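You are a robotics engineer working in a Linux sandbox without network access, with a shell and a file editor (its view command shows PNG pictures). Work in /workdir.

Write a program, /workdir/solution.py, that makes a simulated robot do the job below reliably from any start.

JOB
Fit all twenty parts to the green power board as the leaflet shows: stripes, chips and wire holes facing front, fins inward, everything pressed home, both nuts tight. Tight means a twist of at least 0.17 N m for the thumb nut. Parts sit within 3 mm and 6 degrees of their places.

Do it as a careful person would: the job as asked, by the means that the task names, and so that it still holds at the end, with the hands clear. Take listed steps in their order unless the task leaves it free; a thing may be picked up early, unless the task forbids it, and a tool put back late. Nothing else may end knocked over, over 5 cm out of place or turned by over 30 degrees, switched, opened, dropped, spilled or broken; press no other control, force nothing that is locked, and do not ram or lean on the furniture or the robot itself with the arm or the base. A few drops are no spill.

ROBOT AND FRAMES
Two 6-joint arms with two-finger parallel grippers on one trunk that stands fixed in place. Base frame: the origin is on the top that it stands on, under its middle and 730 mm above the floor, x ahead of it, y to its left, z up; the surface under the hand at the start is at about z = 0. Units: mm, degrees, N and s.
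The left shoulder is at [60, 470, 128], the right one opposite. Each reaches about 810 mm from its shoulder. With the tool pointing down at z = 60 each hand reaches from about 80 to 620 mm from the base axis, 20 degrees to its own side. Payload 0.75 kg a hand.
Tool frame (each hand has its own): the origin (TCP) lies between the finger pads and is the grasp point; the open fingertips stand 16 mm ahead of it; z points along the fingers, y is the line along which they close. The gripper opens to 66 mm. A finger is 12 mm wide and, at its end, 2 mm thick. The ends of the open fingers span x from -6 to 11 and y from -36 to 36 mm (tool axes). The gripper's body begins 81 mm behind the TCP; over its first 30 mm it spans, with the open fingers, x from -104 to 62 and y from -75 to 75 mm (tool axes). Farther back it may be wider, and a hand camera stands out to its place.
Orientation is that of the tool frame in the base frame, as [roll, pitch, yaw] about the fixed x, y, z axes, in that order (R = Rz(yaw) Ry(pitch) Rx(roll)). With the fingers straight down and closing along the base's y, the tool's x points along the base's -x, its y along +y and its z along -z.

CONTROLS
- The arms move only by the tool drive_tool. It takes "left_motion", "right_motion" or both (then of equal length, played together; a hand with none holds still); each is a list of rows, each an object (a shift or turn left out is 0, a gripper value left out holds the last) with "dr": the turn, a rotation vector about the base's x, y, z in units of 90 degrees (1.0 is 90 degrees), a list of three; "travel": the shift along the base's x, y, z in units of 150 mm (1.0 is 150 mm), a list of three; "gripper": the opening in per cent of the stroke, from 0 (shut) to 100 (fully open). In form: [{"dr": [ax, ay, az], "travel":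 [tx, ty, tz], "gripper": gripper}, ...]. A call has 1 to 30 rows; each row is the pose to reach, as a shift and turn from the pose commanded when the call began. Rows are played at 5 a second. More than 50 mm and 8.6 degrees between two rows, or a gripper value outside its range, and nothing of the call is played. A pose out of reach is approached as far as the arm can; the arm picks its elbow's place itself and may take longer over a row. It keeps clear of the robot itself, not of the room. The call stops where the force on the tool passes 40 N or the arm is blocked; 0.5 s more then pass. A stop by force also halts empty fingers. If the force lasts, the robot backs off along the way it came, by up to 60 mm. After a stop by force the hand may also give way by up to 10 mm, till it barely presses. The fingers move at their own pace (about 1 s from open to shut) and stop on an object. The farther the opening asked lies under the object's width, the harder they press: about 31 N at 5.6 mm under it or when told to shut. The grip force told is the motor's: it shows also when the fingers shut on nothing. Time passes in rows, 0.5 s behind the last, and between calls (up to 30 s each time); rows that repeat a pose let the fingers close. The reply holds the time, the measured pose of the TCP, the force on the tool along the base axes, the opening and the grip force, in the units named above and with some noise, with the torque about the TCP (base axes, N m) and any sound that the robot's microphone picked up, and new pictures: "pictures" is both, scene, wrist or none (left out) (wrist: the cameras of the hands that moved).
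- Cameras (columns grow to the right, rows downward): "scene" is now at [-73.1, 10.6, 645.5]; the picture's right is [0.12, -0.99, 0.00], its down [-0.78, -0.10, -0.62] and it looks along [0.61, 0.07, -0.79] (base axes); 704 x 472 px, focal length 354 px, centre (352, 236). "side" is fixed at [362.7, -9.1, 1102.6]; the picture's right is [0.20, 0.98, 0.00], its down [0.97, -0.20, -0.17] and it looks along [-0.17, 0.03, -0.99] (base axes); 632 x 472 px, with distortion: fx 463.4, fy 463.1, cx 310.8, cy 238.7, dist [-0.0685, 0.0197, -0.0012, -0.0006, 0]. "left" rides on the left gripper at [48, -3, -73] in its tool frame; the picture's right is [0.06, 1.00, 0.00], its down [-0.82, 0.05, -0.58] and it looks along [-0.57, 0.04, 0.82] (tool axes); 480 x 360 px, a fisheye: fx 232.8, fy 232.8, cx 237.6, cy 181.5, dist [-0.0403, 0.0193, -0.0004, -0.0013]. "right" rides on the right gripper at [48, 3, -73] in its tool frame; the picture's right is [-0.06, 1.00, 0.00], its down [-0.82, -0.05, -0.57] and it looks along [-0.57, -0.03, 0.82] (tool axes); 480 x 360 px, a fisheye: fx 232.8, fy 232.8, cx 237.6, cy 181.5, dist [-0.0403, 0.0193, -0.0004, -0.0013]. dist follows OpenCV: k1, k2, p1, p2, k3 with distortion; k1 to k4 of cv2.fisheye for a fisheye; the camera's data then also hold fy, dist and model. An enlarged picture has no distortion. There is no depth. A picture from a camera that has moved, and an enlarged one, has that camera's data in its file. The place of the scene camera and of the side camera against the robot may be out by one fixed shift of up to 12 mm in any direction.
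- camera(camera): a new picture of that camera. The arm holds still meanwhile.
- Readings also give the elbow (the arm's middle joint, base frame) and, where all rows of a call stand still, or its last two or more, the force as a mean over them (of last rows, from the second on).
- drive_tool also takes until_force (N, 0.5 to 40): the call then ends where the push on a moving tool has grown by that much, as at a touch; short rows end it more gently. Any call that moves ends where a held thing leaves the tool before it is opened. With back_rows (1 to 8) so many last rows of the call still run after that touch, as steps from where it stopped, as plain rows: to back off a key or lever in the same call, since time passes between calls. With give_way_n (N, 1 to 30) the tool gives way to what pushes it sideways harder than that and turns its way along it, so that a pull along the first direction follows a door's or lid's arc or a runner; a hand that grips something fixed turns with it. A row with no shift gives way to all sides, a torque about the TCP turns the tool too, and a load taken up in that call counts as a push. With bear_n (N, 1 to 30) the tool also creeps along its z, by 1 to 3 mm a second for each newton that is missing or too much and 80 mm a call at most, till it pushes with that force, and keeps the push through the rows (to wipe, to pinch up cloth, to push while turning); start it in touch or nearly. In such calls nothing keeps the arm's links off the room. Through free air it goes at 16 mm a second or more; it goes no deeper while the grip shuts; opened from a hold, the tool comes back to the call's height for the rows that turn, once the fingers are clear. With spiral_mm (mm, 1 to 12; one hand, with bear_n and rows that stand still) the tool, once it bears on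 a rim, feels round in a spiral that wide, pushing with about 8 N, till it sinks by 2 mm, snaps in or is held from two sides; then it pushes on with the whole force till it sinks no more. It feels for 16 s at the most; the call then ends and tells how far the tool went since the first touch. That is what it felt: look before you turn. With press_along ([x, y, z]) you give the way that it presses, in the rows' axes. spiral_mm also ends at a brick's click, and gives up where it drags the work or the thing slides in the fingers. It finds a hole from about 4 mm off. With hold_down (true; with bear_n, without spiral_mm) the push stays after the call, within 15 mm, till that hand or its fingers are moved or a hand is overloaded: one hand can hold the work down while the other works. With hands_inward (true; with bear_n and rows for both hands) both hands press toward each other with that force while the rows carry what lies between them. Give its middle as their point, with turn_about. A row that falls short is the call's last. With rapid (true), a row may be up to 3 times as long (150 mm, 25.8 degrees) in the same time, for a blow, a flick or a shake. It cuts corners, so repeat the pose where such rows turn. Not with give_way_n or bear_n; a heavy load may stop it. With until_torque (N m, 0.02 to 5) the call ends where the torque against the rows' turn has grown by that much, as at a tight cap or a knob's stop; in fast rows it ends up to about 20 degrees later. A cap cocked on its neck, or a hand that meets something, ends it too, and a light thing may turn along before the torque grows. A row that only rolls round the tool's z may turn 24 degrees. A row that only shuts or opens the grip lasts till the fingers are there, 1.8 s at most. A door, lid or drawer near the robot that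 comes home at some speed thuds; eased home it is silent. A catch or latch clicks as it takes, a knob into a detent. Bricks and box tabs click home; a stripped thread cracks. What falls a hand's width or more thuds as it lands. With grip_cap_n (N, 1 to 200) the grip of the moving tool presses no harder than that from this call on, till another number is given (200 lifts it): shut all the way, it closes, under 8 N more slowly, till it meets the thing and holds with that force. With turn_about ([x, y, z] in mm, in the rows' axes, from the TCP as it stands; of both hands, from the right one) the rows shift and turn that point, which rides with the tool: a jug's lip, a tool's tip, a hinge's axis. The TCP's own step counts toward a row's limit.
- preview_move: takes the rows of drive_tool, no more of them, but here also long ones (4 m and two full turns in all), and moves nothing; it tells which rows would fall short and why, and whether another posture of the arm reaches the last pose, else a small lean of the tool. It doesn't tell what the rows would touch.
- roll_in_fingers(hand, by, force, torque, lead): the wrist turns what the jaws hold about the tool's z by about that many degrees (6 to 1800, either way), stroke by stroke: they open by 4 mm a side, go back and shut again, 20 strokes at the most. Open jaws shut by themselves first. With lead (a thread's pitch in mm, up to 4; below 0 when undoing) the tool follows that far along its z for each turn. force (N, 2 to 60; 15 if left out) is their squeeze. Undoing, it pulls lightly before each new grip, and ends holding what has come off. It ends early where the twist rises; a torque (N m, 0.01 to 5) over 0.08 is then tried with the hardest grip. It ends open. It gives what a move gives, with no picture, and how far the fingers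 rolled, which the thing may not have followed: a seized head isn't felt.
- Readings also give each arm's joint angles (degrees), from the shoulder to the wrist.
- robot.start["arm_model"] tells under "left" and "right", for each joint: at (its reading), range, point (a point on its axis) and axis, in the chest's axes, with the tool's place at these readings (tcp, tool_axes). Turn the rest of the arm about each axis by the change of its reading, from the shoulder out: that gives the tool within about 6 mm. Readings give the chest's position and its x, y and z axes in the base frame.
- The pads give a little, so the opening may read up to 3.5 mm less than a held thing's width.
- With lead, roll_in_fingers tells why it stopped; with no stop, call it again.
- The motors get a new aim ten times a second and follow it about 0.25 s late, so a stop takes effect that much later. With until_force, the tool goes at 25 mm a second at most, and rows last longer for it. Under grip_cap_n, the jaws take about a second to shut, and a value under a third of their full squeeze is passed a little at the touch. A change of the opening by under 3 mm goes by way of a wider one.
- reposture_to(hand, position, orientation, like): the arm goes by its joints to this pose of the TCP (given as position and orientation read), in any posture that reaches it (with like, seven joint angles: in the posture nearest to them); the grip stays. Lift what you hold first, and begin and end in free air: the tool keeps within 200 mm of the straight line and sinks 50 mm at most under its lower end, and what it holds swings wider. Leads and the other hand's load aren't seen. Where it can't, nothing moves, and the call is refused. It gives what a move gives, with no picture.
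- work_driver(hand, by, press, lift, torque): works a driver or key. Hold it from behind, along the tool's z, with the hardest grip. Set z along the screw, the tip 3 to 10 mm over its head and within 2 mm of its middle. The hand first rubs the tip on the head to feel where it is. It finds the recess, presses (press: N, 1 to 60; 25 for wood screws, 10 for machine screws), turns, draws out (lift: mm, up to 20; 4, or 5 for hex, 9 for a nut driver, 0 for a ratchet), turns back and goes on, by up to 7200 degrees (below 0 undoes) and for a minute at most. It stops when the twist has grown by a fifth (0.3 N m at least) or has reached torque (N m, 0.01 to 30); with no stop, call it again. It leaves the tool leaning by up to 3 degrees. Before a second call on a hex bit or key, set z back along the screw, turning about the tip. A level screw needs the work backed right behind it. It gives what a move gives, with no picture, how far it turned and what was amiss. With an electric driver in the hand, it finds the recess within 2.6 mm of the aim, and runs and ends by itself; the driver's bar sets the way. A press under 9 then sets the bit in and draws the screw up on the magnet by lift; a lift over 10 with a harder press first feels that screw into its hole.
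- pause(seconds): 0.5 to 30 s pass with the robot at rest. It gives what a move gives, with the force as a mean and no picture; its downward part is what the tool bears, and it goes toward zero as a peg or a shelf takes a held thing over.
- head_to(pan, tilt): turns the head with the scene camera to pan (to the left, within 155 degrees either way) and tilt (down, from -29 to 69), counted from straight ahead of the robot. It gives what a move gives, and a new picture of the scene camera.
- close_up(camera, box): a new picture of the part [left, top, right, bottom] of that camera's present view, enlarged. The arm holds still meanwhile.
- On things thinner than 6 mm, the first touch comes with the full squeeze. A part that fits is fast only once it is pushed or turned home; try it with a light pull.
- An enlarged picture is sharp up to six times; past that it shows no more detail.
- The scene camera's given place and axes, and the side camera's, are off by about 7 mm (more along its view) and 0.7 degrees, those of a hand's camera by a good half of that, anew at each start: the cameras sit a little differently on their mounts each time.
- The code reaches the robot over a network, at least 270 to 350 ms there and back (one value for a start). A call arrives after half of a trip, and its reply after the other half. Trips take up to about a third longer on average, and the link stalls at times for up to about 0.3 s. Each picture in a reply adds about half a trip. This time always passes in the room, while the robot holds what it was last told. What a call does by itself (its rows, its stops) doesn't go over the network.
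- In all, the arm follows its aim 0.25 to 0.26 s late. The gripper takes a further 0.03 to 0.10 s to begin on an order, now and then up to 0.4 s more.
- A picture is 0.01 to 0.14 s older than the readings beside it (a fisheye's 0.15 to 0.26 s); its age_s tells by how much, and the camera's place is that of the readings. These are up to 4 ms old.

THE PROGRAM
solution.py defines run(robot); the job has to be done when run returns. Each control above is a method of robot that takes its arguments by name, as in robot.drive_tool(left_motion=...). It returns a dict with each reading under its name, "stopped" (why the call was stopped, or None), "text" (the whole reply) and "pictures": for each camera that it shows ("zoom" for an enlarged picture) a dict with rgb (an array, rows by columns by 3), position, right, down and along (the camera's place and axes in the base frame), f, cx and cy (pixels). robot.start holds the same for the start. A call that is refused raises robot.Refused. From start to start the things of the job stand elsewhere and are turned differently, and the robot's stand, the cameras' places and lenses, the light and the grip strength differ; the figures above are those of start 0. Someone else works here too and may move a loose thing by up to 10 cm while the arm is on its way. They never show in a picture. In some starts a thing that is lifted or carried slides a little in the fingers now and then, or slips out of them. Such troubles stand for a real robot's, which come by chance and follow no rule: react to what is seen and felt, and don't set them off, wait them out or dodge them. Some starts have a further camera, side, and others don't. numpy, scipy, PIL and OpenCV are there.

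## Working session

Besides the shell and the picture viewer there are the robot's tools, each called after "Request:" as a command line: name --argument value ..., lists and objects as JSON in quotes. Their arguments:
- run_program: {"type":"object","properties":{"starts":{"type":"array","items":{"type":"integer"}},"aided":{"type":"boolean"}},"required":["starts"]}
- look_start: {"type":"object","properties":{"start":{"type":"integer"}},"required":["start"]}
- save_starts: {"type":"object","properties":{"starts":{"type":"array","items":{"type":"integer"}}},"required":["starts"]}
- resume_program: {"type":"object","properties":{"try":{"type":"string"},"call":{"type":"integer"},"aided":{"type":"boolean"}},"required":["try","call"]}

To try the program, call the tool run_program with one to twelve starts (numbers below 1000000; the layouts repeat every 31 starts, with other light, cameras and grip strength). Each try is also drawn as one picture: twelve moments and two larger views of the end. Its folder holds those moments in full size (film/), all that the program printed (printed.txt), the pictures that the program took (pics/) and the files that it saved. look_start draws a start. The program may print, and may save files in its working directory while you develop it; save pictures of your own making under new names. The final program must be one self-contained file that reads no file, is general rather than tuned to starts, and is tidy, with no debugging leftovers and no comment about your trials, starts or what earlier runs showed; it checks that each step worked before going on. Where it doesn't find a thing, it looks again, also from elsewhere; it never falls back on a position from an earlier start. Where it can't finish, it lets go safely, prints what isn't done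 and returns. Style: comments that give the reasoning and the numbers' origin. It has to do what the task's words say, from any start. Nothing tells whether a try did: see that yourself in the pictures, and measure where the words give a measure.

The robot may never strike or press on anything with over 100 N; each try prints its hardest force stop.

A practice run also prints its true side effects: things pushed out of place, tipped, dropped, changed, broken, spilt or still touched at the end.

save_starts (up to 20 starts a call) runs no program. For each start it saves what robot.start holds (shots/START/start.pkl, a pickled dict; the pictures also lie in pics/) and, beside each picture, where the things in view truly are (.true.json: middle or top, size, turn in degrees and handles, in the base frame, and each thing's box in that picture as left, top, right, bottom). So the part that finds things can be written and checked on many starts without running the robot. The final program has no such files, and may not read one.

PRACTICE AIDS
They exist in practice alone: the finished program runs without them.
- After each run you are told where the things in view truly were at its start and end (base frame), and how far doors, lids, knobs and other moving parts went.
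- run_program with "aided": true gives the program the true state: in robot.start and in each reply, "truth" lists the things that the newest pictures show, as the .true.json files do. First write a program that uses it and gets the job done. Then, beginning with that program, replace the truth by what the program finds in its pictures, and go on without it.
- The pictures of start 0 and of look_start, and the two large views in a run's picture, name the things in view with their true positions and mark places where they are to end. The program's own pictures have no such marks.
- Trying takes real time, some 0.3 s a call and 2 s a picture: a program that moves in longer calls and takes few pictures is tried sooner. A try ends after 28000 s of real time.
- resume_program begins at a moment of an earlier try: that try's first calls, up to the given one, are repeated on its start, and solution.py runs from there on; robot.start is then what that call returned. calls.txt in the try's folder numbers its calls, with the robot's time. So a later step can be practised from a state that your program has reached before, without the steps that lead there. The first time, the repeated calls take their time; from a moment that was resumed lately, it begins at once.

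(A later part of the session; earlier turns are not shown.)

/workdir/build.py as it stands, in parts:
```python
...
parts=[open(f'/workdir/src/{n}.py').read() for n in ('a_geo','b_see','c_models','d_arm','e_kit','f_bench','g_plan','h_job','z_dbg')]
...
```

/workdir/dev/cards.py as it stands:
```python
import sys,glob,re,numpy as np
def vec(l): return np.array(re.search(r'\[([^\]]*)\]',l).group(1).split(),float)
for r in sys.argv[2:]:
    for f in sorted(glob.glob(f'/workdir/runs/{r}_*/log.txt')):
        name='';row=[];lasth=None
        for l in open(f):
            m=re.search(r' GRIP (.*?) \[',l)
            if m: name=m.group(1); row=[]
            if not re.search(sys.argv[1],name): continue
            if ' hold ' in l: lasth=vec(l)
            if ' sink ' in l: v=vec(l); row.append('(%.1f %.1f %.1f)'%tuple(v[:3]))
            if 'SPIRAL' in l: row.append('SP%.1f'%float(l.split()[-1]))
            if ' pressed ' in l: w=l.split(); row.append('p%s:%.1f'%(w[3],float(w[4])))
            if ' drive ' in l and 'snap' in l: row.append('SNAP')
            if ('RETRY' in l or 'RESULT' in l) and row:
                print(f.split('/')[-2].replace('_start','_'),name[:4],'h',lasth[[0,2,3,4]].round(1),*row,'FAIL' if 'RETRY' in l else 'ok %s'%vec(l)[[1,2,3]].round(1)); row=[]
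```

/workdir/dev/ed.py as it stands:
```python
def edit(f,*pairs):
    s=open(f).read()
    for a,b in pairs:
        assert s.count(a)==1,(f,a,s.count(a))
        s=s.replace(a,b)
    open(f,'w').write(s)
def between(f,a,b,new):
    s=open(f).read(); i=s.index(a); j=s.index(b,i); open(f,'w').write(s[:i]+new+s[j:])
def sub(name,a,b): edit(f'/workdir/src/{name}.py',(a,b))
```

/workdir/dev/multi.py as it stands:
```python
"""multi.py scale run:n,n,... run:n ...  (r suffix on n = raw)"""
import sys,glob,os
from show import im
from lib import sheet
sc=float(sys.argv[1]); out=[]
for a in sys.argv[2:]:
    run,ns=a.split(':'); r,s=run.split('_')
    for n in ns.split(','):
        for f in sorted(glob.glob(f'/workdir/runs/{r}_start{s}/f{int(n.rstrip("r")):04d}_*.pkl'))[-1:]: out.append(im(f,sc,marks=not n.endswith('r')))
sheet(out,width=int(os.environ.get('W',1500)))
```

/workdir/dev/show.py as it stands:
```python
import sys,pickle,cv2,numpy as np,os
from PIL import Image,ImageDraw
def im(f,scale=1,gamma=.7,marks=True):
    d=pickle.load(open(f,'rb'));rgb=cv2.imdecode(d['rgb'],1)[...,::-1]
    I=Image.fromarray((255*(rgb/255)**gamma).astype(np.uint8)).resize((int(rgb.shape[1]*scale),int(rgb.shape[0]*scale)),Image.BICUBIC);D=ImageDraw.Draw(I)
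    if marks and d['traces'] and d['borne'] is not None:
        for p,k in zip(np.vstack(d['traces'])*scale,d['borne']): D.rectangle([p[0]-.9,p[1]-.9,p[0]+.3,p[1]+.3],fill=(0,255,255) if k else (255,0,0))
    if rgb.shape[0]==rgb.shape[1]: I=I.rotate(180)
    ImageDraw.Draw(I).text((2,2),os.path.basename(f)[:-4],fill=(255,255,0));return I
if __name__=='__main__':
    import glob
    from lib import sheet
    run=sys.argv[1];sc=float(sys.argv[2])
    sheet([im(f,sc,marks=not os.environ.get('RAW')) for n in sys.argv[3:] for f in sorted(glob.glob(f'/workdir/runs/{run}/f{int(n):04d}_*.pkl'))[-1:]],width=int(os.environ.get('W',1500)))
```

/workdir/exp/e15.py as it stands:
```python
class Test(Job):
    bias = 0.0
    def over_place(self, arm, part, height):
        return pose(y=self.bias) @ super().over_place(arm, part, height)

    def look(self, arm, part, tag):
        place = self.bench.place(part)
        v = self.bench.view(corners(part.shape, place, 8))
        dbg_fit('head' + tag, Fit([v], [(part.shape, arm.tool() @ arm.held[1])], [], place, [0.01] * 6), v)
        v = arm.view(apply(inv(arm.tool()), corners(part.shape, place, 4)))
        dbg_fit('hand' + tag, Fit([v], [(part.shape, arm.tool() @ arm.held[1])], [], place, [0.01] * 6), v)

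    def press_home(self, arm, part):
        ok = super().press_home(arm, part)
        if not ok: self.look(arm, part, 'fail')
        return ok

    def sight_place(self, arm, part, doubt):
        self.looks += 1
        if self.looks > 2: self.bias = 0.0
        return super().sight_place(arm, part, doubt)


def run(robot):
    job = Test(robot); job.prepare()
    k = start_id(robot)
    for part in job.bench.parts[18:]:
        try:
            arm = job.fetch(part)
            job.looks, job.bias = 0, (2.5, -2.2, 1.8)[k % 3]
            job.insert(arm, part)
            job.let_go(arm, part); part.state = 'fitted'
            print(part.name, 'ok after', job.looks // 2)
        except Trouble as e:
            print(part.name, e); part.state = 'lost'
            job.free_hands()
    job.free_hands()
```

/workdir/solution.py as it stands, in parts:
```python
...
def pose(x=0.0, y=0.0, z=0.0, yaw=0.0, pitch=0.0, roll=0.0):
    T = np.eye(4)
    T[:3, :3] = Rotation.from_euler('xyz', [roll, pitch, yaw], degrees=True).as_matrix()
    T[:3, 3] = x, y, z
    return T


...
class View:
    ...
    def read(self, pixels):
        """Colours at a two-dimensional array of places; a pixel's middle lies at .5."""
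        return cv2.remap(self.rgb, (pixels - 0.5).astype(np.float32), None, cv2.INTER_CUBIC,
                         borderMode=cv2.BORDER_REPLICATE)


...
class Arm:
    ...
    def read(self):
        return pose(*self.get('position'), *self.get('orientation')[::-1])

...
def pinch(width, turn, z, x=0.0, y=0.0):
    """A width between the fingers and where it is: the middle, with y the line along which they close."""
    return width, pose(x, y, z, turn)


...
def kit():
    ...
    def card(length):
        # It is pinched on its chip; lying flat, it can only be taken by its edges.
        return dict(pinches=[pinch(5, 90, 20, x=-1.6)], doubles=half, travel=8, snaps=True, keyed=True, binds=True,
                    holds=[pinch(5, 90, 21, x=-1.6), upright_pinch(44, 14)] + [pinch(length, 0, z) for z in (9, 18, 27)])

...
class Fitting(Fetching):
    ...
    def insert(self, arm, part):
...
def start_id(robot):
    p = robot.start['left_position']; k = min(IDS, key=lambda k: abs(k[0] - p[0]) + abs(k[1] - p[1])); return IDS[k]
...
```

Request:
run_program --starts '[31,32,33,34,35,36]'

```text
start 31: the program ran to its end; ended at 122 s after 87 calls; force stops 0; side effects: none; picture: runs/043_start31/film.png
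truly, at the start (base frame, mm): transistor heat sink middle [322.0, 416.0, 32.0], turned -77.0 degrees; transistor heat sink middle [351.0, 288.0, 32.0], turned -77.0 degrees; cooling fan middle [419.0, 298.0, 39.0], turned 13.0 degrees; clamp bar middle [393.0, 416.0, 19.0], turned -77.0 degrees; film capacitor middle [257.0, 431.0, 24.0], turned -77.0 degrees; film capacitor middle [272.0, 364.0, 24.0], turned -77.0 degrees; large transformer middle [357.0, -269.0, 33.0], turned -105.0 degrees; small transformer middle [250.0, -365.0, 24.0], turned -105.0 degrees; ring choke middle [333.0, -354.0, 31.0], turned -15.0 degrees; relay middle [187.0, -344.0, 22.0], turned -105.0 degrees; thumb nut middle [286.0, 301.0, 22.0], turned -77.0 degrees; thumb nut middle [299.0, 242.0, 22.0], turned -77.0 degrees; striped capacitor middle [197.0, 419.0, 34.0], turned -77.0 degrees; striped capacitor middle [211.0, 357.0, 34.0], turned 13.0 degrees; striped capacitor middle [224.0, 294.0, 34.0], turned 103.0 degrees; striped capacitor middle [238.0, 232.0, 34.0], turned -77.0 degrees
truly, at the end (base frame, mm): transistor heat sink middle [322.0, 416.0, 32.0], turned -77.0 degrees; transistor heat sink middle [351.0, 288.0, 32.0], turned -77.0 degrees; cooling fan middle [419.0, 298.0, 39.0], turned 13.0 degrees; clamp bar middle [393.0, 416.0, 19.0], turned -77.0 degrees; film capacitor middle [257.0, 431.0, 24.0], turned -77.0 degrees; film capacitor middle [272.0, 364.0, 24.0], turned -77.0 degrees; large transformer middle [345.0, -275.0, 33.0], turned -104.0 degrees; small transformer middle [240.0, -373.0, 24.0], turned -104.0 degrees; ring choke middle [324.0, -361.0, 31.0], turned -14.0 degrees; relay middle [177.0, -354.0, 22.0], turned -104.0 degrees; thumb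 nut middle [286.0, 301.0, 22.0], turned -77.0 degrees; thumb nut middle [299.0, 242.0, 22.0], turned -77.0 degrees; striped capacitor middle [197.0, 419.0, 34.0], turned -77.0 degrees; striped capacitor middle [211.0, 357.0, 34.0], turned 13.0 degrees; striped capacitor middle [224.0, 294.0, 34.0], turned 103.0 degrees; striped capacitor middle [238.0, 232.0, 34.0], turned -77.0 degrees
red card its mat came along
blue card ok after 2

start 32: the program ran to its end; ended at 214 s after 128 calls; force stops 0; side effects: none; picture: runs/043_start32/film.png
truly, at the start (base frame, mm): transistor heat sink middle [331.0, 484.0, 32.0], turned -89.0 degrees; transistor heat sink middle [333.0, 353.0, 32.0], turned -89.0 degrees; cooling fan middle [402.0, 349.0, 39.0], turned 1.0 degrees; clamp bar middle [401.0, 470.0, 19.0], turned -89.0 degrees; film capacitor middle [270.0, 513.0, 24.0], turned -89.0 degrees; film capacitor middle [271.0, 444.0, 24.0], turned -89.0 degrees; large transformer middle [451.0, -199.0, 33.0], turned -79.0 degrees; small transformer middle [397.0, -332.0, 24.0], turned -79.0 degrees; ring choke middle [467.0, -285.0, 31.0], turned 11.0 degrees; relay middle [332.0, -341.0, 22.0], turned -79.0 degrees; thumb nut middle [272.0, 379.0, 22.0], turned -89.0 degrees; thumb nut middle [273.0, 319.0, 22.0], turned -89.0 degrees; striped capacitor middle [209.0, 513.0, 34.0], turned -89.0 degrees; striped capacitor middle [210.0, 449.0, 34.0], turned 1.0 degrees; striped capacitor middle [211.0, 385.0, 34.0], turned 91.0 degrees; striped capacitor middle [212.0, 322.0, 34.0], turned -89.0 degrees
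truly, at the end (base frame, mm): transistor heat sink middle [331.0, 484.0, 32.0], turned -89.0 degrees; transistor heat sink middle [333.0, 353.0, 32.0], turned -89.0 degrees; cooling fan middle [402.0, 349.0, 39.0], turned 1.0 degrees; clamp bar middle [401.0, 470.0, 19.0], turned -89.0 degrees; film capacitor middle [270.0, 513.0, 24.0], turned -89.0 degrees; film capacitor middle [271.0, 444.0, 24.0], turned -89.0 degrees; large transformer middle [441.0, -205.0, 33.0], turned -78.0 degrees; small transformer middle [390.0, -339.0, 24.0], turned -78.0 degrees; ring choke middle [459.0, -291.0, 31.0], turned 12.0 degrees; relay middle [324.0, -349.0, 22.0], turned -78.0 degrees; thumb nut middle [272.0, 379.0, 22.0], turned -89.0 degrees; thumb nut middle [273.0, 319.0, 22.0], turned -89.0 degrees; striped capacitor middle [209.0, 513.0, 34.0], turned -89.0 degrees; striped capacitor middle [210.0, 449.0, 34.0], turned 1.0 degrees; striped capacitor middle [211.0, 385.0, 34.0], turned 91.0 degrees; striped capacitor middle [212.0, 322.0, 34.0], turned -89.0 degrees
red card its mat came along
blue card it would not go in

start 33: the program ran to its end; ended at 178 s after 115 calls; force stops 0; side effects: none; picture: runs/043_start33/film.png
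truly, at the start (base frame, mm): transistor heat sink middle [342.0, 416.0, 32.0], turned -95.0 degrees; transistor heat sink middle [330.0, 286.0, 32.0], turned -95.0 degrees; cooling fan middle [399.0, 274.0, 39.0], turned -5.0 degrees; clamp bar middle [409.0, 395.0, 19.0], turned -95.0 degrees; film capacitor middle [284.0, 451.0, 24.0], turned -95.0 degrees; film capacitor middle [278.0, 382.0, 24.0], turned -95.0 degrees; large transformer middle [332.0, -285.0, 33.0], turned -100.0 degrees; small transformer middle [233.0, -390.0, 24.0], turned -100.0 degrees; ring choke middle [316.0, -372.0, 31.0], turned -10.0 degrees; relay middle [169.0, -375.0, 22.0], turned -100.0 degrees; thumb nut middle [272.0, 318.0, 22.0], turned -95.0 degrees; thumb nut middle [267.0, 258.0, 22.0], turned -95.0 degrees; striped capacitor middle [223.0, 457.0, 34.0], turned -95.0 degrees; striped capacitor middle [218.0, 393.0, 34.0], turned -5.0 degrees; striped capacitor middle [212.0, 330.0, 34.0], turned 85.0 degrees; striped capacitor middle [206.0, 267.0, 34.0], turned -95.0 degrees
truly, at the end (base frame, mm): transistor heat sink middle [342.0, 416.0, 32.0], turned -95.0 degrees; transistor heat sink middle [330.0, 286.0, 32.0], turned -95.0 degrees; cooling fan middle [399.0, 274.0, 39.0], turned -5.0 degrees; clamp bar middle [409.0, 395.0, 19.0], turned -95.0 degrees; film capacitor middle [284.0, 451.0, 24.0], turned -95.0 degrees; film capacitor middle [278.0, 382.0, 24.0], turned -95.0 degrees; large transformer middle [324.0, -291.0, 33.0], turned -99.0 degrees; small transformer middle [228.0, -398.0, 24.0], turned -99.0 degrees; ring choke middle [311.0, -378.0, 31.0], turned -8.0 degrees; relay middle [164.0, -384.0, 22.0], turned -99.0 degrees; thumb nut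 middle [272.0, 318.0, 22.0], turned -95.0 degrees; thumb nut middle [267.0, 258.0, 22.0], turned -95.0 degrees; striped capacitor middle [223.0, 457.0, 34.0], turned -95.0 degrees; striped capacitor middle [218.0, 393.0, 34.0], turned -5.0 degrees; striped capacitor middle [212.0, 330.0, 34.0], turned 85.0 degrees; striped capacitor middle [206.0, 267.0, 34.0], turned -95.0 degrees
red card ok after 2
blue card ok after 2

start 34: the program ran to its end; ended at 198 s after 139 calls; force stops 0; side effects: none; picture: runs/043_start34/film.png
truly, at the start (base frame, mm): transistor heat sink middle [362.0, 493.0, 32.0], turned -90.0 degrees; transistor heat sink middle [361.0, 362.0, 32.0], turned -90.0 degrees; cooling fan middle [430.0, 356.0, 39.0], turned 0.0 degrees; clamp bar middle [431.0, 477.0, 19.0], turned -90.0 degrees; film capacitor middle [301.0, 522.0, 24.0], turned -90.0 degrees; film capacitor middle [301.0, 453.0, 24.0], turned -90.0 degrees; large transformer middle [459.0, -242.0, 33.0], turned -101.0 degrees; small transformer middle [359.0, -345.0, 24.0], turned -101.0 degrees; ring choke middle [442.0, -328.0, 31.0], turned -11.0 degrees; relay middle [295.0, -328.0, 22.0], turned -101.0 degrees; thumb nut middle [301.0, 388.0, 22.0], turned -90.0 degrees; thumb nut middle [300.0, 328.0, 22.0], turned -90.0 degrees; striped capacitor middle [240.0, 523.0, 34.0], turned -90.0 degrees; striped capacitor middle [240.0, 460.0, 34.0], turned 0.0 degrees; striped capacitor middle [239.0, 396.0, 34.0], turned 90.0 degrees; striped capacitor middle [239.0, 332.0, 34.0], turned -90.0 degrees
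truly, at the end (base frame, mm): transistor heat sink middle [362.0, 493.0, 32.0], turned -90.0 degrees; transistor heat sink middle [361.0, 362.0, 32.0], turned -90.0 degrees; cooling fan middle [430.0, 356.0, 39.0], turned 0.0 degrees; clamp bar middle [431.0, 477.0, 19.0], turned -90.0 degrees; film capacitor middle [301.0, 522.0, 24.0], turned -90.0 degrees; film capacitor middle [301.0, 453.0, 24.0], turned -90.0 degrees; large transformer middle [452.0, -245.0, 33.0], turned -100.0 degrees; small transformer middle [354.0, -349.0, 24.0], turned -100.0 degrees; ring choke middle [437.0, -331.0, 31.0], turned -10.0 degrees; relay middle [290.0, -334.0, 22.0], turned -100.0 degrees; thumb nut middle [301.0, 388.0, 22.0], turned -90.0 degrees; thumb nut middle [300.0, 328.0, 22.0], turned -90.0 degrees; striped capacitor middle [240.0, 523.0, 34.0], turned -90.0 degrees; striped capacitor middle [240.0, 460.0, 34.0], turned 0.0 degrees; striped capacitor middle [239.0, 396.0, 34.0], turned 90.0 degrees; striped capacitor middle [239.0, 332.0, 34.0], turned -90.0 degrees
red card it would not go in
blue card ok after 1

start 35: the program ran to its end; ended at 294 s after 194 calls; force stops 0; side effects: none; picture: runs/043_start35/film.png
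truly, at the start (base frame, mm): transistor heat sink middle [332.0, 424.0, 32.0], turned -94.0 degrees; transistor heat sink middle [322.0, 294.0, 32.0], turned -94.0 degrees; cooling fan middle [391.0, 283.0, 39.0], turned -4.0 degrees; clamp bar middle [400.0, 403.0, 19.0], turned -94.0 degrees; film capacitor middle [274.0, 458.0, 24.0], turned -94.0 degrees; film capacitor middle [269.0, 389.0, 24.0], turned -94.0 degrees; large transformer middle [392.0, -245.0, 33.0], turned -87.0 degrees; small transformer middle [320.0, -369.0, 24.0], turned -87.0 degrees; ring choke middle [396.0, -333.0, 31.0], turned 3.0 degrees; relay middle [254.0, -369.0, 22.0], turned -87.0 degrees; thumb nut middle [264.0, 325.0, 22.0], turned -94.0 degrees; thumb nut middle [259.0, 265.0, 22.0], turned -94.0 degrees; striped capacitor middle [213.0, 464.0, 34.0], turned -94.0 degrees; striped capacitor middle [208.0, 400.0, 34.0], turned -4.0 degrees; striped capacitor middle [203.0, 337.0, 34.0], turned 86.0 degrees; striped capacitor middle [198.0, 273.0, 34.0], turned -94.0 degrees
truly, at the end (base frame, mm): transistor heat sink middle [332.0, 424.0, 32.0], turned -94.0 degrees; transistor heat sink middle [322.0, 294.0, 32.0], turned -94.0 degrees; cooling fan middle [391.0, 283.0, 39.0], turned -4.0 degrees; clamp bar middle [400.0, 403.0, 19.0], turned -94.0 degrees; film capacitor middle [274.0, 458.0, 24.0], turned -94.0 degrees; film capacitor middle [269.0, 389.0, 24.0], turned -94.0 degrees; large transformer middle [388.0, -246.0, 33.0], turned -86.0 degrees; small transformer middle [319.0, -372.0, 24.0], turned -86.0 degrees; ring choke middle [394.0, -334.0, 31.0], turned 4.0 degrees; relay middle [253.0, -373.0, 22.0], turned -86.0 degrees; thumb nut middle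 [264.0, 325.0, 22.0], turned -94.0 degrees; thumb nut middle [259.0, 265.0, 22.0], turned -94.0 degrees; striped capacitor middle [213.0, 464.0, 34.0], turned -94.0 degrees; striped capacitor middle [208.0, 400.0, 34.0], turned -4.0 degrees; striped capacitor middle [203.0, 337.0, 34.0], turned 86.0 degrees; striped capacitor middle [198.0, 273.0, 34.0], turned -94.0 degrees
red card it would not go in
blue card ok after 4

start 36: the program ran to its end; ended at 169 s after 118 calls; force stops 0; side effects: none; picture: runs/043_start36/film.png
truly, at the start (base frame, mm): transistor heat sink middle [346.0, 451.0, 32.0], turned -96.0 degrees; transistor heat sink middle [333.0, 320.0, 32.0], turned -96.0 degrees; cooling fan middle [401.0, 308.0, 39.0], turned -6.0 degrees; clamp bar middle [413.0, 428.0, 19.0], turned -96.0 degrees; film capacitor middle [289.0, 485.0, 24.0], turned -96.0 degrees; film capacitor middle [282.0, 417.0, 24.0], turned -96.0 degrees; large transformer middle [470.0, -242.0, 33.0], turned -94.0 degrees; small transformer middle [383.0, -356.0, 24.0], turned -94.0 degrees; ring choke middle [463.0, -330.0, 31.0], turned -4.0 degrees; relay middle [317.0, -348.0, 22.0], turned -94.0 degrees; thumb nut middle [275.0, 353.0, 22.0], turned -96.0 degrees; thumb nut middle [269.0, 293.0, 22.0], turned -96.0 degrees; striped capacitor middle [228.0, 492.0, 34.0], turned -96.0 degrees; striped capacitor middle [221.0, 429.0, 34.0], turned -6.0 degrees; striped capacitor middle [215.0, 366.0, 34.0], turned 84.0 degrees; striped capacitor middle [209.0, 302.0, 34.0], turned -96.0 degrees
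truly, at the end (base frame, mm): transistor heat sink middle [346.0, 451.0, 32.0], turned -96.0 degrees; transistor heat sink middle [333.0, 320.0, 32.0], turned -96.0 degrees; cooling fan middle [401.0, 308.0, 39.0], turned -6.0 degrees; clamp bar middle [413.0, 428.0, 19.0], turned -96.0 degrees; film capacitor middle [289.0, 485.0, 24.0], turned -96.0 degrees; film capacitor middle [282.0, 417.0, 24.0], turned -96.0 degrees; large transformer middle [460.0, -246.0, 33.0], turned -93.0 degrees; small transformer middle [376.0, -362.0, 24.0], turned -93.0 degrees; ring choke middle [455.0, -334.0, 31.0], turned -3.0 degrees; relay middle [310.0, -355.0, 22.0], turned -93.0 degrees; thumb nut middle [275.0, 353.0, 22.0], turned -96.0 degrees; thumb nut middle [269.0, 293.0, 22.0], turned -96.0 degrees; striped capacitor middle [228.0, 492.0, 34.0], turned -96.0 degrees; striped capacitor middle [221.0, 429.0, 34.0], turned -6.0 degrees; striped capacitor middle [215.0, 366.0, 34.0], turned 84.0 degrees; striped capacitor middle [209.0, 302.0, 34.0], turned -96.0 degrees
red card its mat came along
blue card ok after 4
```

```bash
cd /workdir/dev; python cards.py card 043 | cut -c1-170; ls ../runs/043_start3[245]/*fail* | xargs -n1 basename | tr '\n' ' '
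```

```text
043_31 blue h [-0.2  1.   1.2 -1.1] (0.1 -1.4 5.7) (1.0 -0.3 4.6) p12:1.4 p18:1.3 p25:1.1 FAIL
043_31 blue h [0.4 0.4 1.4 6.4] (0.6 0.1 5.7) (0.3 1.4 3.4) SNAP p12:-0.7 ok [ 0.1  0.  -1.1]
043_32 blue h [ 0.5 -0.1  0.9 -0.5] (0.5 2.2 6.4) (1.0 3.2 6.0) SP0.4 p12:-0.4 p18:-0.9 p25:-1.1 FAIL
043_32 blue h [-0.4 -1.6  4.6 -4.2] (0.7 1.1 8.2) SP1.9 p12:-0.2 p18:-1.1 p25:-1.5 FAIL
043_32 blue h [-0.3 -2.6  0.2 -8.7] (0.1 0.9 4.9) (0.4 1.2 2.4) (0.6 1.2 2.3) p12:1.1 p18:-0.2 p25:-0.7 FAIL
043_32 blue h [  0.6  -4.5   0.  -10.1] (-0.1 -0.6 2.8) (0.3 -0.6 2.5) p12:1.6 p18:1.5 p25:1.2 FAIL
043_33 red  h [-0.2  0.3  1.   0.4] (1.1 2.3 5.5) (1.4 2.9 5.3) p12:4.9 p18:4.7 p25:3.6 FAIL
043_33 red  h [-0.3 -1.1  1.2  1.2] (0.2 -0.3 4.8) (0.3 0.3 3.4) SNAP p12:-1.8 ok [-0.  -0.4  0.1]
043_33 blue h [ 0.4 -0.2  0.9 -0.1] (0.1 2.6 5.6) (1.0 3.9 5.5) p12:2.7 p18:-0.9 p25:-1.8 FAIL
043_33 blue h [-0.9 -1.3  4.1 -0.7] (0.3 1.4 8.8) SNAP SP-2.6 ok [-0.1  0.   0.7]
043_34 red  h [-0.3  0.6  0.5  1.5] (-0.2 -2.0 6.5) (0.8 -0.2 3.8) p12:1.4 p18:-0.1 p25:-1.2 FAIL
043_34 red  h [ 1.2 -2.7  0.3  1.8] (0.1 -0.2 3.0) (0.4 0.8 1.6) p12:0.9 p18:-0.4 p25:-3.1 FAIL
043_34 red  h [ 1.5 -2.3  0.   4.2] (0.5 0.2 7.0) (0.4 1.0 1.4) (0.4 0.4 -0.6) p12:-2.7 p18:-3.1 p25:-3.5 FAIL
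043_34 red  h [ 3.1 -4.  -0.   4.3] (-0.1 0.9 3.6) (0.5 1.2 -0.2) p12:-2.1 p18:-2.3 p25:-2.9 FAIL
043_34 blue h [-0.7  1.1  1.  -0.6] (-1.1 -0.6 5.1) (0.1 -0.0 3.9) SNAP p12:-1.7 ok [-0.1  0.2  0.5]
043_35 red  h [ 0.1 -0.8  0.1  0.1] (-0.1 2.2 6.0) (1.0 4.1 5.6) SP1.7 p12:0.2 p18:-4.5 p25:-5.3 FAIL
043_35 red  h [ 0.6 -1.6  2.6  1.8] (-0.4 0.1 6.5) (0.6 1.5 6.0) SP-3.6 p12:-5.3 p18:-5.6 p25:-6.6 FAIL
043_35 red  h [-0.1  0.6  2.4  2.5] (1.5 -0.5 5.7) (1.4 0.2 1.4) (1.2 0.1 1.2) p12:0.3 p18:-2.6 p25:-5.3 FAIL
043_35 red  h [-2.8  6.7  2.   0.7] (-0.0 0.8 6.8) (1.1 -1.3 3.3) (0.2 -0.2 3.3) p12:-10.7 p18:-16.9 p25:-21.3 FAIL
043_35 blue h [-0.8  0.   1.1 -0.8] (0.7 3.0 6.3) (1.9 3.4 5.4) p12:-1.0 p18:-2.0 p25:-2.8 FAIL
043_35 blue h [-0.1 -4.9  2.3 -0.9] (1.2 0.2 5.9) (1.3 1.2 2.8) (1.5 1.0 2.6) p12:2.2 p18:2.1 p25:1.5 FAIL
043_35 blue h [-0.8 -5.   2.8  1.1] (1.7 -0.8 7.6) (1.8 -0.8 3.1) (1.9 -0.9 2.1) p12:1.3 p18:0.9 p25:0.3 FAIL
043_35 blue h [  2.   -8.6  -0.2 -16.3] (-1.2 -0.7 6.7) (-1.1 -0.8 6.2) SNAP SP3.2 ok [ 0.3  0.8 -1.4]
043_36 blue h [ 0.3  0.3  1.2 -0.9] (1.3 2.9 6.0) (1.7 3.5 5.6) SP0.2 p12:-0.9 p18:-1.1 p25:-2.9 FAIL
043_36 blue h [-0.  -3.5  0.8 -8.2] (-0.1 -0.1 3.8) (0.1 0.1 3.5) p12:3.3 p18:3.2 p25:3.0 FAIL
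043_36 blue h [-0.2 -3.5  0.4 -9.1] (0.1 -0.2 3.9) (0.3 -0.2 3.8) p12:3.2 p18:3.1 p25:2.9 FAIL
043_36 blue h [  0.1  -3.9   0.6 -14.6] (0.7 -1.0 5.3) (0.7 -0.6 2.1) SNAP (0.8 -0.9 0.8) ok [-0.1  1.4  1.2]
f0071_headfail.pkl f0072_handfail.pkl f0088_headfail.pkl f0089_handfail.pkl f0104_headfail.pkl f0105_handfail.pkl f0119_headfail.pkl f0120_handfail.pkl f0057_headfail.pkl f0058_handfail.pkl f0072_headfail.pkl f0073_handfail.pkl f0087_headfail.pkl f0088_handfail.pkl f0101_headfail.pkl f0102_handfail.pkl f0057_headfail.pkl f0058_handfail.pkl f0072_headfail.pkl f0073_handfail.pkl f0089_headfail.pkl f0090_handfail.pkl f0106_headfail.pkl f0107_handfail.pkl f0141_headfail.pkl f0142_handfail.pkl f0158_headfail.pkl f0159_handfail.pkl f0175_headfail.pkl f0176_handfail.pkl 
```

```bash
cd /workdir/dev; python multi.py 0.8 043_35:57r,58,72r,73,89r,90,106r,107 043_32:71r,72,104r,105
```

```text
(no output)
```

View /workdir/tmp/m.png

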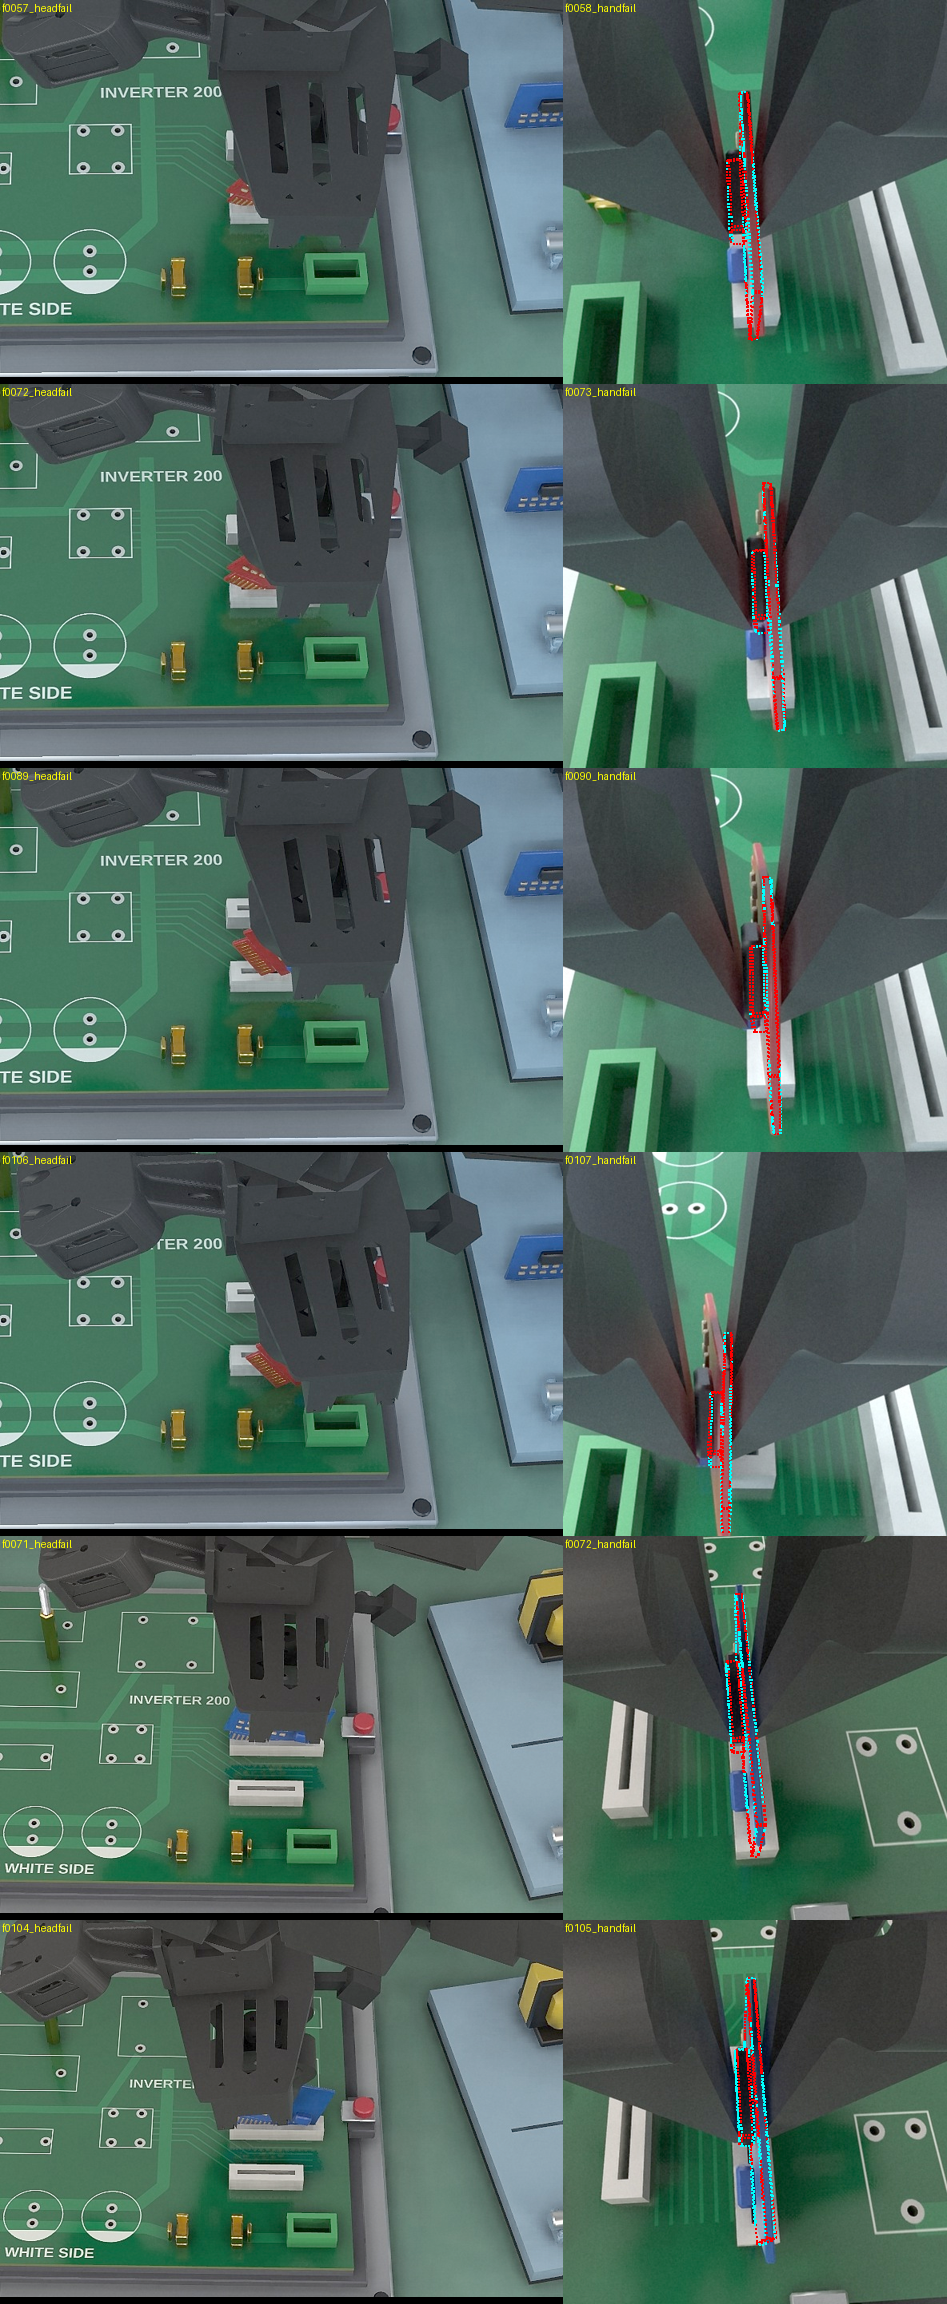

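```bash
cd /workdir; python - <<'E'
import sys; sys.path.insert(0,'/workdir/dev')
from ed import *
sub('e_kit',"return dict(pinches=[pinch(5, 90, 20, x=-1.6)], doubles=half","return dict(pinches=[pinch(length, 0, 9)], doubles=half")
s=open('/workdir/exp/e15.py').read()
s=s.replace("bias = 0.0\n    def","bias = (0, 0)\n    def").replace("pose(y=self.bias)","pose(*self.bias)").replace("self.bias = 0.0","self.bias = (0, 0)").replace("(2.5, -2.2, 1.8)[k % 3]","((0, 0), (0, 2.3), (0, -2.2), (1.6, 0), (-1.6, 0), (0, 0))[(k + 3 * (part.name[0] == 'b')) % 6]")
s=s.replace("    k = start_id(robot)\n","    k = start_id(robot)\n    for p in job.bench.parts[:8]:\n        if p.side == 'right': p.shape = p.shape.blank\n")
open('/workdir/exp/e15.py','w').write(s)
E
python build.py exp/e15.py; grep -n "def blank" -A3 solution.py
```

```text
141:    def blank(self):
142-        """The same thing without edges to trace."""
143-        return Shape([Solid(s.points, s.colour, False) for s in self.solids])
144-
```

Request:
run_program --starts '[31,32,33,34,35,36]'

```text
start 31: the program ran to its end; ended at 140 s after 91 calls; force stops 0; side effects: none; picture: runs/044_start31/film.png
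truly, at the start (base frame, mm): transistor heat sink middle [322.0, 416.0, 32.0], turned -77.0 degrees; transistor heat sink middle [351.0, 288.0, 32.0], turned -77.0 degrees; cooling fan middle [419.0, 298.0, 39.0], turned 13.0 degrees; clamp bar middle [393.0, 416.0, 19.0], turned -77.0 degrees; film capacitor middle [257.0, 431.0, 24.0], turned -77.0 degrees; film capacitor middle [272.0, 364.0, 24.0], turned -77.0 degrees; large transformer middle [357.0, -269.0, 33.0], turned -105.0 degrees; small transformer middle [250.0, -365.0, 24.0], turned -105.0 degrees; ring choke middle [333.0, -354.0, 31.0], turned -15.0 degrees; relay middle [187.0, -344.0, 22.0], turned -105.0 degrees; thumb nut middle [286.0, 301.0, 22.0], turned -77.0 degrees; thumb nut middle [299.0, 242.0, 22.0], turned -77.0 degrees; striped capacitor middle [197.0, 419.0, 34.0], turned -77.0 degrees; striped capacitor middle [211.0, 357.0, 34.0], turned 13.0 degrees; striped capacitor middle [224.0, 294.0, 34.0], turned 103.0 degrees; striped capacitor middle [238.0, 232.0, 34.0], turned -77.0 degrees
truly, at the end (base frame, mm): transistor heat sink middle [322.0, 416.0, 32.0], turned -77.0 degrees; transistor heat sink middle [351.0, 288.0, 32.0], turned -77.0 degrees; cooling fan middle [419.0, 298.0, 39.0], turned 13.0 degrees; clamp bar middle [393.0, 416.0, 19.0], turned -77.0 degrees; film capacitor middle [257.0, 431.0, 24.0], turned -77.0 degrees; film capacitor middle [272.0, 364.0, 24.0], turned -77.0 degrees; large transformer middle [345.0, -277.0, 33.0], turned -104.0 degrees; small transformer middle [239.0, -374.0, 24.0], turned -104.0 degrees; ring choke middle [323.0, -362.0, 31.0], turned -14.0 degrees; relay middle [176.0, -354.0, 22.0], turned -104.0 degrees; thumb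 nut middle [286.0, 301.0, 22.0], turned -77.0 degrees; thumb nut middle [299.0, 242.0, 22.0], turned -77.0 degrees; striped capacitor middle [197.0, 419.0, 34.0], turned -77.0 degrees; striped capacitor middle [211.0, 357.0, 34.0], turned 13.0 degrees; striped capacitor middle [224.0, 294.0, 34.0], turned 103.0 degrees; striped capacitor middle [238.0, 232.0, 34.0], turned -77.0 degrees
red card ok after 1
blue card ok after 1

start 32: the program ran to its end; ended at 106 s after 73 calls; force stops 0; side effects: none; picture: runs/044_start32/film.png
truly, at the start (base frame, mm): transistor heat sink middle [331.0, 484.0, 32.0], turned -89.0 degrees; transistor heat sink middle [333.0, 353.0, 32.0], turned -89.0 degrees; cooling fan middle [402.0, 349.0, 39.0], turned 1.0 degrees; clamp bar middle [401.0, 470.0, 19.0], turned -89.0 degrees; film capacitor middle [270.0, 513.0, 24.0], turned -89.0 degrees; film capacitor middle [271.0, 444.0, 24.0], turned -89.0 degrees; large transformer middle [451.0, -199.0, 33.0], turned -79.0 degrees; small transformer middle [397.0, -332.0, 24.0], turned -79.0 degrees; ring choke middle [467.0, -285.0, 31.0], turned 11.0 degrees; relay middle [332.0, -341.0, 22.0], turned -79.0 degrees; thumb nut middle [272.0, 379.0, 22.0], turned -89.0 degrees; thumb nut middle [273.0, 319.0, 22.0], turned -89.0 degrees; striped capacitor middle [209.0, 513.0, 34.0], turned -89.0 degrees; striped capacitor middle [210.0, 449.0, 34.0], turned 1.0 degrees; striped capacitor middle [211.0, 385.0, 34.0], turned 91.0 degrees; striped capacitor middle [212.0, 322.0, 34.0], turned -89.0 degrees
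truly, at the end (base frame, mm): transistor heat sink middle [331.0, 484.0, 32.0], turned -89.0 degrees; transistor heat sink middle [333.0, 353.0, 32.0], turned -89.0 degrees; cooling fan middle [402.0, 349.0, 39.0], turned 1.0 degrees; clamp bar middle [401.0, 470.0, 19.0], turned -89.0 degrees; film capacitor middle [270.0, 513.0, 24.0], turned -89.0 degrees; film capacitor middle [271.0, 444.0, 24.0], turned -89.0 degrees; large transformer middle [442.0, -204.0, 33.0], turned -78.0 degrees; small transformer middle [391.0, -338.0, 24.0], turned -77.0 degrees; ring choke middle [461.0, -290.0, 31.0], turned 12.0 degrees; relay middle [326.0, -349.0, 22.0], turned -77.0 degrees; thumb nut middle [272.0, 379.0, 22.0], turned -89.0 degrees; thumb nut middle [273.0, 319.0, 22.0], turned -89.0 degrees; striped capacitor middle [209.0, 513.0, 34.0], turned -89.0 degrees; striped capacitor middle [210.0, 449.0, 34.0], turned 1.0 degrees; striped capacitor middle [211.0, 385.0, 34.0], turned 91.0 degrees; striped capacitor middle [212.0, 322.0, 34.0], turned -89.0 degrees
red card its mat came along
blue card ok after 1

start 33: the program ran to its end; ended at 143 s after 89 calls; force stops 0; side effects: none; picture: runs/044_start33/film.png
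truly, at the start (base frame, mm): transistor heat sink middle [342.0, 416.0, 32.0], turned -95.0 degrees; transistor heat sink middle [330.0, 286.0, 32.0], turned -95.0 degrees; cooling fan middle [399.0, 274.0, 39.0], turned -5.0 degrees; clamp bar middle [409.0, 395.0, 19.0], turned -95.0 degrees; film capacitor middle [284.0, 451.0, 24.0], turned -95.0 degrees; film capacitor middle [278.0, 382.0, 24.0], turned -95.0 degrees; large transformer middle [332.0, -285.0, 33.0], turned -100.0 degrees; small transformer middle [233.0, -390.0, 24.0], turned -100.0 degrees; ring choke middle [316.0, -372.0, 31.0], turned -10.0 degrees; relay middle [169.0, -375.0, 22.0], turned -100.0 degrees; thumb nut middle [272.0, 318.0, 22.0], turned -95.0 degrees; thumb nut middle [267.0, 258.0, 22.0], turned -95.0 degrees; striped capacitor middle [223.0, 457.0, 34.0], turned -95.0 degrees; striped capacitor middle [218.0, 393.0, 34.0], turned -5.0 degrees; striped capacitor middle [212.0, 330.0, 34.0], turned 85.0 degrees; striped capacitor middle [206.0, 267.0, 34.0], turned -95.0 degrees
truly, at the end (base frame, mm): transistor heat sink middle [342.0, 416.0, 32.0], turned -95.0 degrees; transistor heat sink middle [330.0, 286.0, 32.0], turned -95.0 degrees; cooling fan middle [399.0, 274.0, 39.0], turned -5.0 degrees; clamp bar middle [409.0, 395.0, 19.0], turned -95.0 degrees; film capacitor middle [284.0, 451.0, 24.0], turned -95.0 degrees; film capacitor middle [278.0, 382.0, 24.0], turned -95.0 degrees; large transformer middle [322.0, -292.0, 33.0], turned -99.0 degrees; small transformer middle [226.0, -399.0, 24.0], turned -99.0 degrees; ring choke middle [308.0, -379.0, 31.0], turned -8.0 degrees; relay middle [161.0, -385.0, 22.0], turned -99.0 degrees; thumb nut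 middle [272.0, 318.0, 22.0], turned -95.0 degrees; thumb nut middle [267.0, 258.0, 22.0], turned -95.0 degrees; striped capacitor middle [223.0, 457.0, 34.0], turned -95.0 degrees; striped capacitor middle [218.0, 393.0, 34.0], turned -5.0 degrees; striped capacitor middle [212.0, 330.0, 34.0], turned 85.0 degrees; striped capacitor middle [206.0, 267.0, 34.0], turned -95.0 degrees
red card ok after 1
blue card ok after 1

start 34: the program ran to its end; ended at 142 s after 93 calls; force stops 0; side effects: none; picture: runs/044_start34/film.png
truly, at the start (base frame, mm): transistor heat sink middle [362.0, 493.0, 32.0], turned -90.0 degrees; transistor heat sink middle [361.0, 362.0, 32.0], turned -90.0 degrees; cooling fan middle [430.0, 356.0, 39.0], turned 0.0 degrees; clamp bar middle [431.0, 477.0, 19.0], turned -90.0 degrees; film capacitor middle [301.0, 522.0, 24.0], turned -90.0 degrees; film capacitor middle [301.0, 453.0, 24.0], turned -90.0 degrees; large transformer middle [459.0, -242.0, 33.0], turned -101.0 degrees; small transformer middle [359.0, -345.0, 24.0], turned -101.0 degrees; ring choke middle [442.0, -328.0, 31.0], turned -11.0 degrees; relay middle [295.0, -328.0, 22.0], turned -101.0 degrees; thumb nut middle [301.0, 388.0, 22.0], turned -90.0 degrees; thumb nut middle [300.0, 328.0, 22.0], turned -90.0 degrees; striped capacitor middle [240.0, 523.0, 34.0], turned -90.0 degrees; striped capacitor middle [240.0, 460.0, 34.0], turned 0.0 degrees; striped capacitor middle [239.0, 396.0, 34.0], turned 90.0 degrees; striped capacitor middle [239.0, 332.0, 34.0], turned -90.0 degrees
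truly, at the end (base frame, mm): transistor heat sink middle [362.0, 493.0, 32.0], turned -90.0 degrees; transistor heat sink middle [361.0, 362.0, 32.0], turned -90.0 degrees; cooling fan middle [430.0, 356.0, 39.0], turned 0.0 degrees; clamp bar middle [431.0, 477.0, 19.0], turned -90.0 degrees; film capacitor middle [301.0, 522.0, 24.0], turned -90.0 degrees; film capacitor middle [301.0, 453.0, 24.0], turned -90.0 degrees; large transformer middle [450.0, -247.0, 33.0], turned -101.0 degrees; small transformer middle [351.0, -351.0, 24.0], turned -101.0 degrees; ring choke middle [434.0, -334.0, 31.0], turned -10.0 degrees; relay middle [287.0, -335.0, 22.0], turned -101.0 degrees; thumb nut middle [301.0, 388.0, 22.0], turned -90.0 degrees; thumb nut middle [300.0, 328.0, 22.0], turned -90.0 degrees; striped capacitor middle [240.0, 523.0, 34.0], turned -90.0 degrees; striped capacitor middle [240.0, 460.0, 34.0], turned 0.0 degrees; striped capacitor middle [239.0, 396.0, 34.0], turned 90.0 degrees; striped capacitor middle [239.0, 332.0, 34.0], turned -90.0 degrees
red card ok after 1
blue card ok after 1

start 35: the program ran to its end; ended at 141 s after 90 calls; force stops 0; side effects: none; picture: runs/044_start35/film.png
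truly, at the start (base frame, mm): transistor heat sink middle [332.0, 424.0, 32.0], turned -94.0 degrees; transistor heat sink middle [322.0, 294.0, 32.0], turned -94.0 degrees; cooling fan middle [391.0, 283.0, 39.0], turned -4.0 degrees; clamp bar middle [400.0, 403.0, 19.0], turned -94.0 degrees; film capacitor middle [274.0, 458.0, 24.0], turned -94.0 degrees; film capacitor middle [269.0, 389.0, 24.0], turned -94.0 degrees; large transformer middle [392.0, -245.0, 33.0], turned -87.0 degrees; small transformer middle [320.0, -369.0, 24.0], turned -87.0 degrees; ring choke middle [396.0, -333.0, 31.0], turned 3.0 degrees; relay middle [254.0, -369.0, 22.0], turned -87.0 degrees; thumb nut middle [264.0, 325.0, 22.0], turned -94.0 degrees; thumb nut middle [259.0, 265.0, 22.0], turned -94.0 degrees; striped capacitor middle [213.0, 464.0, 34.0], turned -94.0 degrees; striped capacitor middle [208.0, 400.0, 34.0], turned -4.0 degrees; striped capacitor middle [203.0, 337.0, 34.0], turned 86.0 degrees; striped capacitor middle [198.0, 273.0, 34.0], turned -94.0 degrees
truly, at the end (base frame, mm): transistor heat sink middle [332.0, 424.0, 32.0], turned -94.0 degrees; transistor heat sink middle [322.0, 294.0, 32.0], turned -94.0 degrees; cooling fan middle [391.0, 283.0, 39.0], turned -4.0 degrees; clamp bar middle [400.0, 403.0, 19.0], turned -94.0 degrees; film capacitor middle [274.0, 458.0, 24.0], turned -94.0 degrees; film capacitor middle [269.0, 389.0, 24.0], turned -94.0 degrees; large transformer middle [382.0, -251.0, 33.0], turned -86.0 degrees; small transformer middle [313.0, -376.0, 24.0], turned -86.0 degrees; ring choke middle [388.0, -338.0, 31.0], turned 4.0 degrees; relay middle [247.0, -377.0, 22.0], turned -86.0 degrees; thumb nut middle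 [264.0, 325.0, 22.0], turned -94.0 degrees; thumb nut middle [259.0, 265.0, 22.0], turned -94.0 degrees; striped capacitor middle [213.0, 464.0, 34.0], turned -94.0 degrees; striped capacitor middle [208.0, 400.0, 34.0], turned -4.0 degrees; striped capacitor middle [203.0, 337.0, 34.0], turned 86.0 degrees; striped capacitor middle [198.0, 273.0, 34.0], turned -94.0 degrees
red card ok after 1
blue card ok after 1

start 36: the program ran to its end; ended at 111 s after 74 calls; force stops 0; side effects: none; picture: runs/044_start36/film.png
truly, at the start (base frame, mm): transistor heat sink middle [346.0, 451.0, 32.0], turned -96.0 degrees; transistor heat sink middle [333.0, 320.0, 32.0], turned -96.0 degrees; cooling fan middle [401.0, 308.0, 39.0], turned -6.0 degrees; clamp bar middle [413.0, 428.0, 19.0], turned -96.0 degrees; film capacitor middle [289.0, 485.0, 24.0], turned -96.0 degrees; film capacitor middle [282.0, 417.0, 24.0], turned -96.0 degrees; large transformer middle [470.0, -242.0, 33.0], turned -94.0 degrees; small transformer middle [383.0, -356.0, 24.0], turned -94.0 degrees; ring choke middle [463.0, -330.0, 31.0], turned -4.0 degrees; relay middle [317.0, -348.0, 22.0], turned -94.0 degrees; thumb nut middle [275.0, 353.0, 22.0], turned -96.0 degrees; thumb nut middle [269.0, 293.0, 22.0], turned -96.0 degrees; striped capacitor middle [228.0, 492.0, 34.0], turned -96.0 degrees; striped capacitor middle [221.0, 429.0, 34.0], turned -6.0 degrees; striped capacitor middle [215.0, 366.0, 34.0], turned 84.0 degrees; striped capacitor middle [209.0, 302.0, 34.0], turned -96.0 degrees
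truly, at the end (base frame, mm): transistor heat sink middle [346.0, 451.0, 32.0], turned -96.0 degrees; transistor heat sink middle [333.0, 320.0, 32.0], turned -96.0 degrees; cooling fan middle [401.0, 308.0, 39.0], turned -6.0 degrees; clamp bar middle [413.0, 428.0, 19.0], turned -96.0 degrees; film capacitor middle [289.0, 485.0, 24.0], turned -96.0 degrees; film capacitor middle [282.0, 417.0, 24.0], turned -96.0 degrees; large transformer middle [456.0, -248.0, 33.0], turned -93.0 degrees; small transformer middle [372.0, -364.0, 24.0], turned -93.0 degrees; ring choke middle [451.0, -336.0, 31.0], turned -3.0 degrees; relay middle [306.0, -357.0, 22.0], turned -93.0 degrees; thumb nut middle [275.0, 353.0, 22.0], turned -96.0 degrees; thumb nut middle [269.0, 293.0, 22.0], turned -96.0 degrees; striped capacitor middle [228.0, 492.0, 34.0], turned -96.0 degrees; striped capacitor middle [221.0, 429.0, 34.0], turned -6.0 degrees; striped capacitor middle [215.0, 366.0, 34.0], turned 84.0 degrees; striped capacitor middle [209.0, 302.0, 34.0], turned -96.0 degrees
red card its mat came along
blue card ok after 1
```

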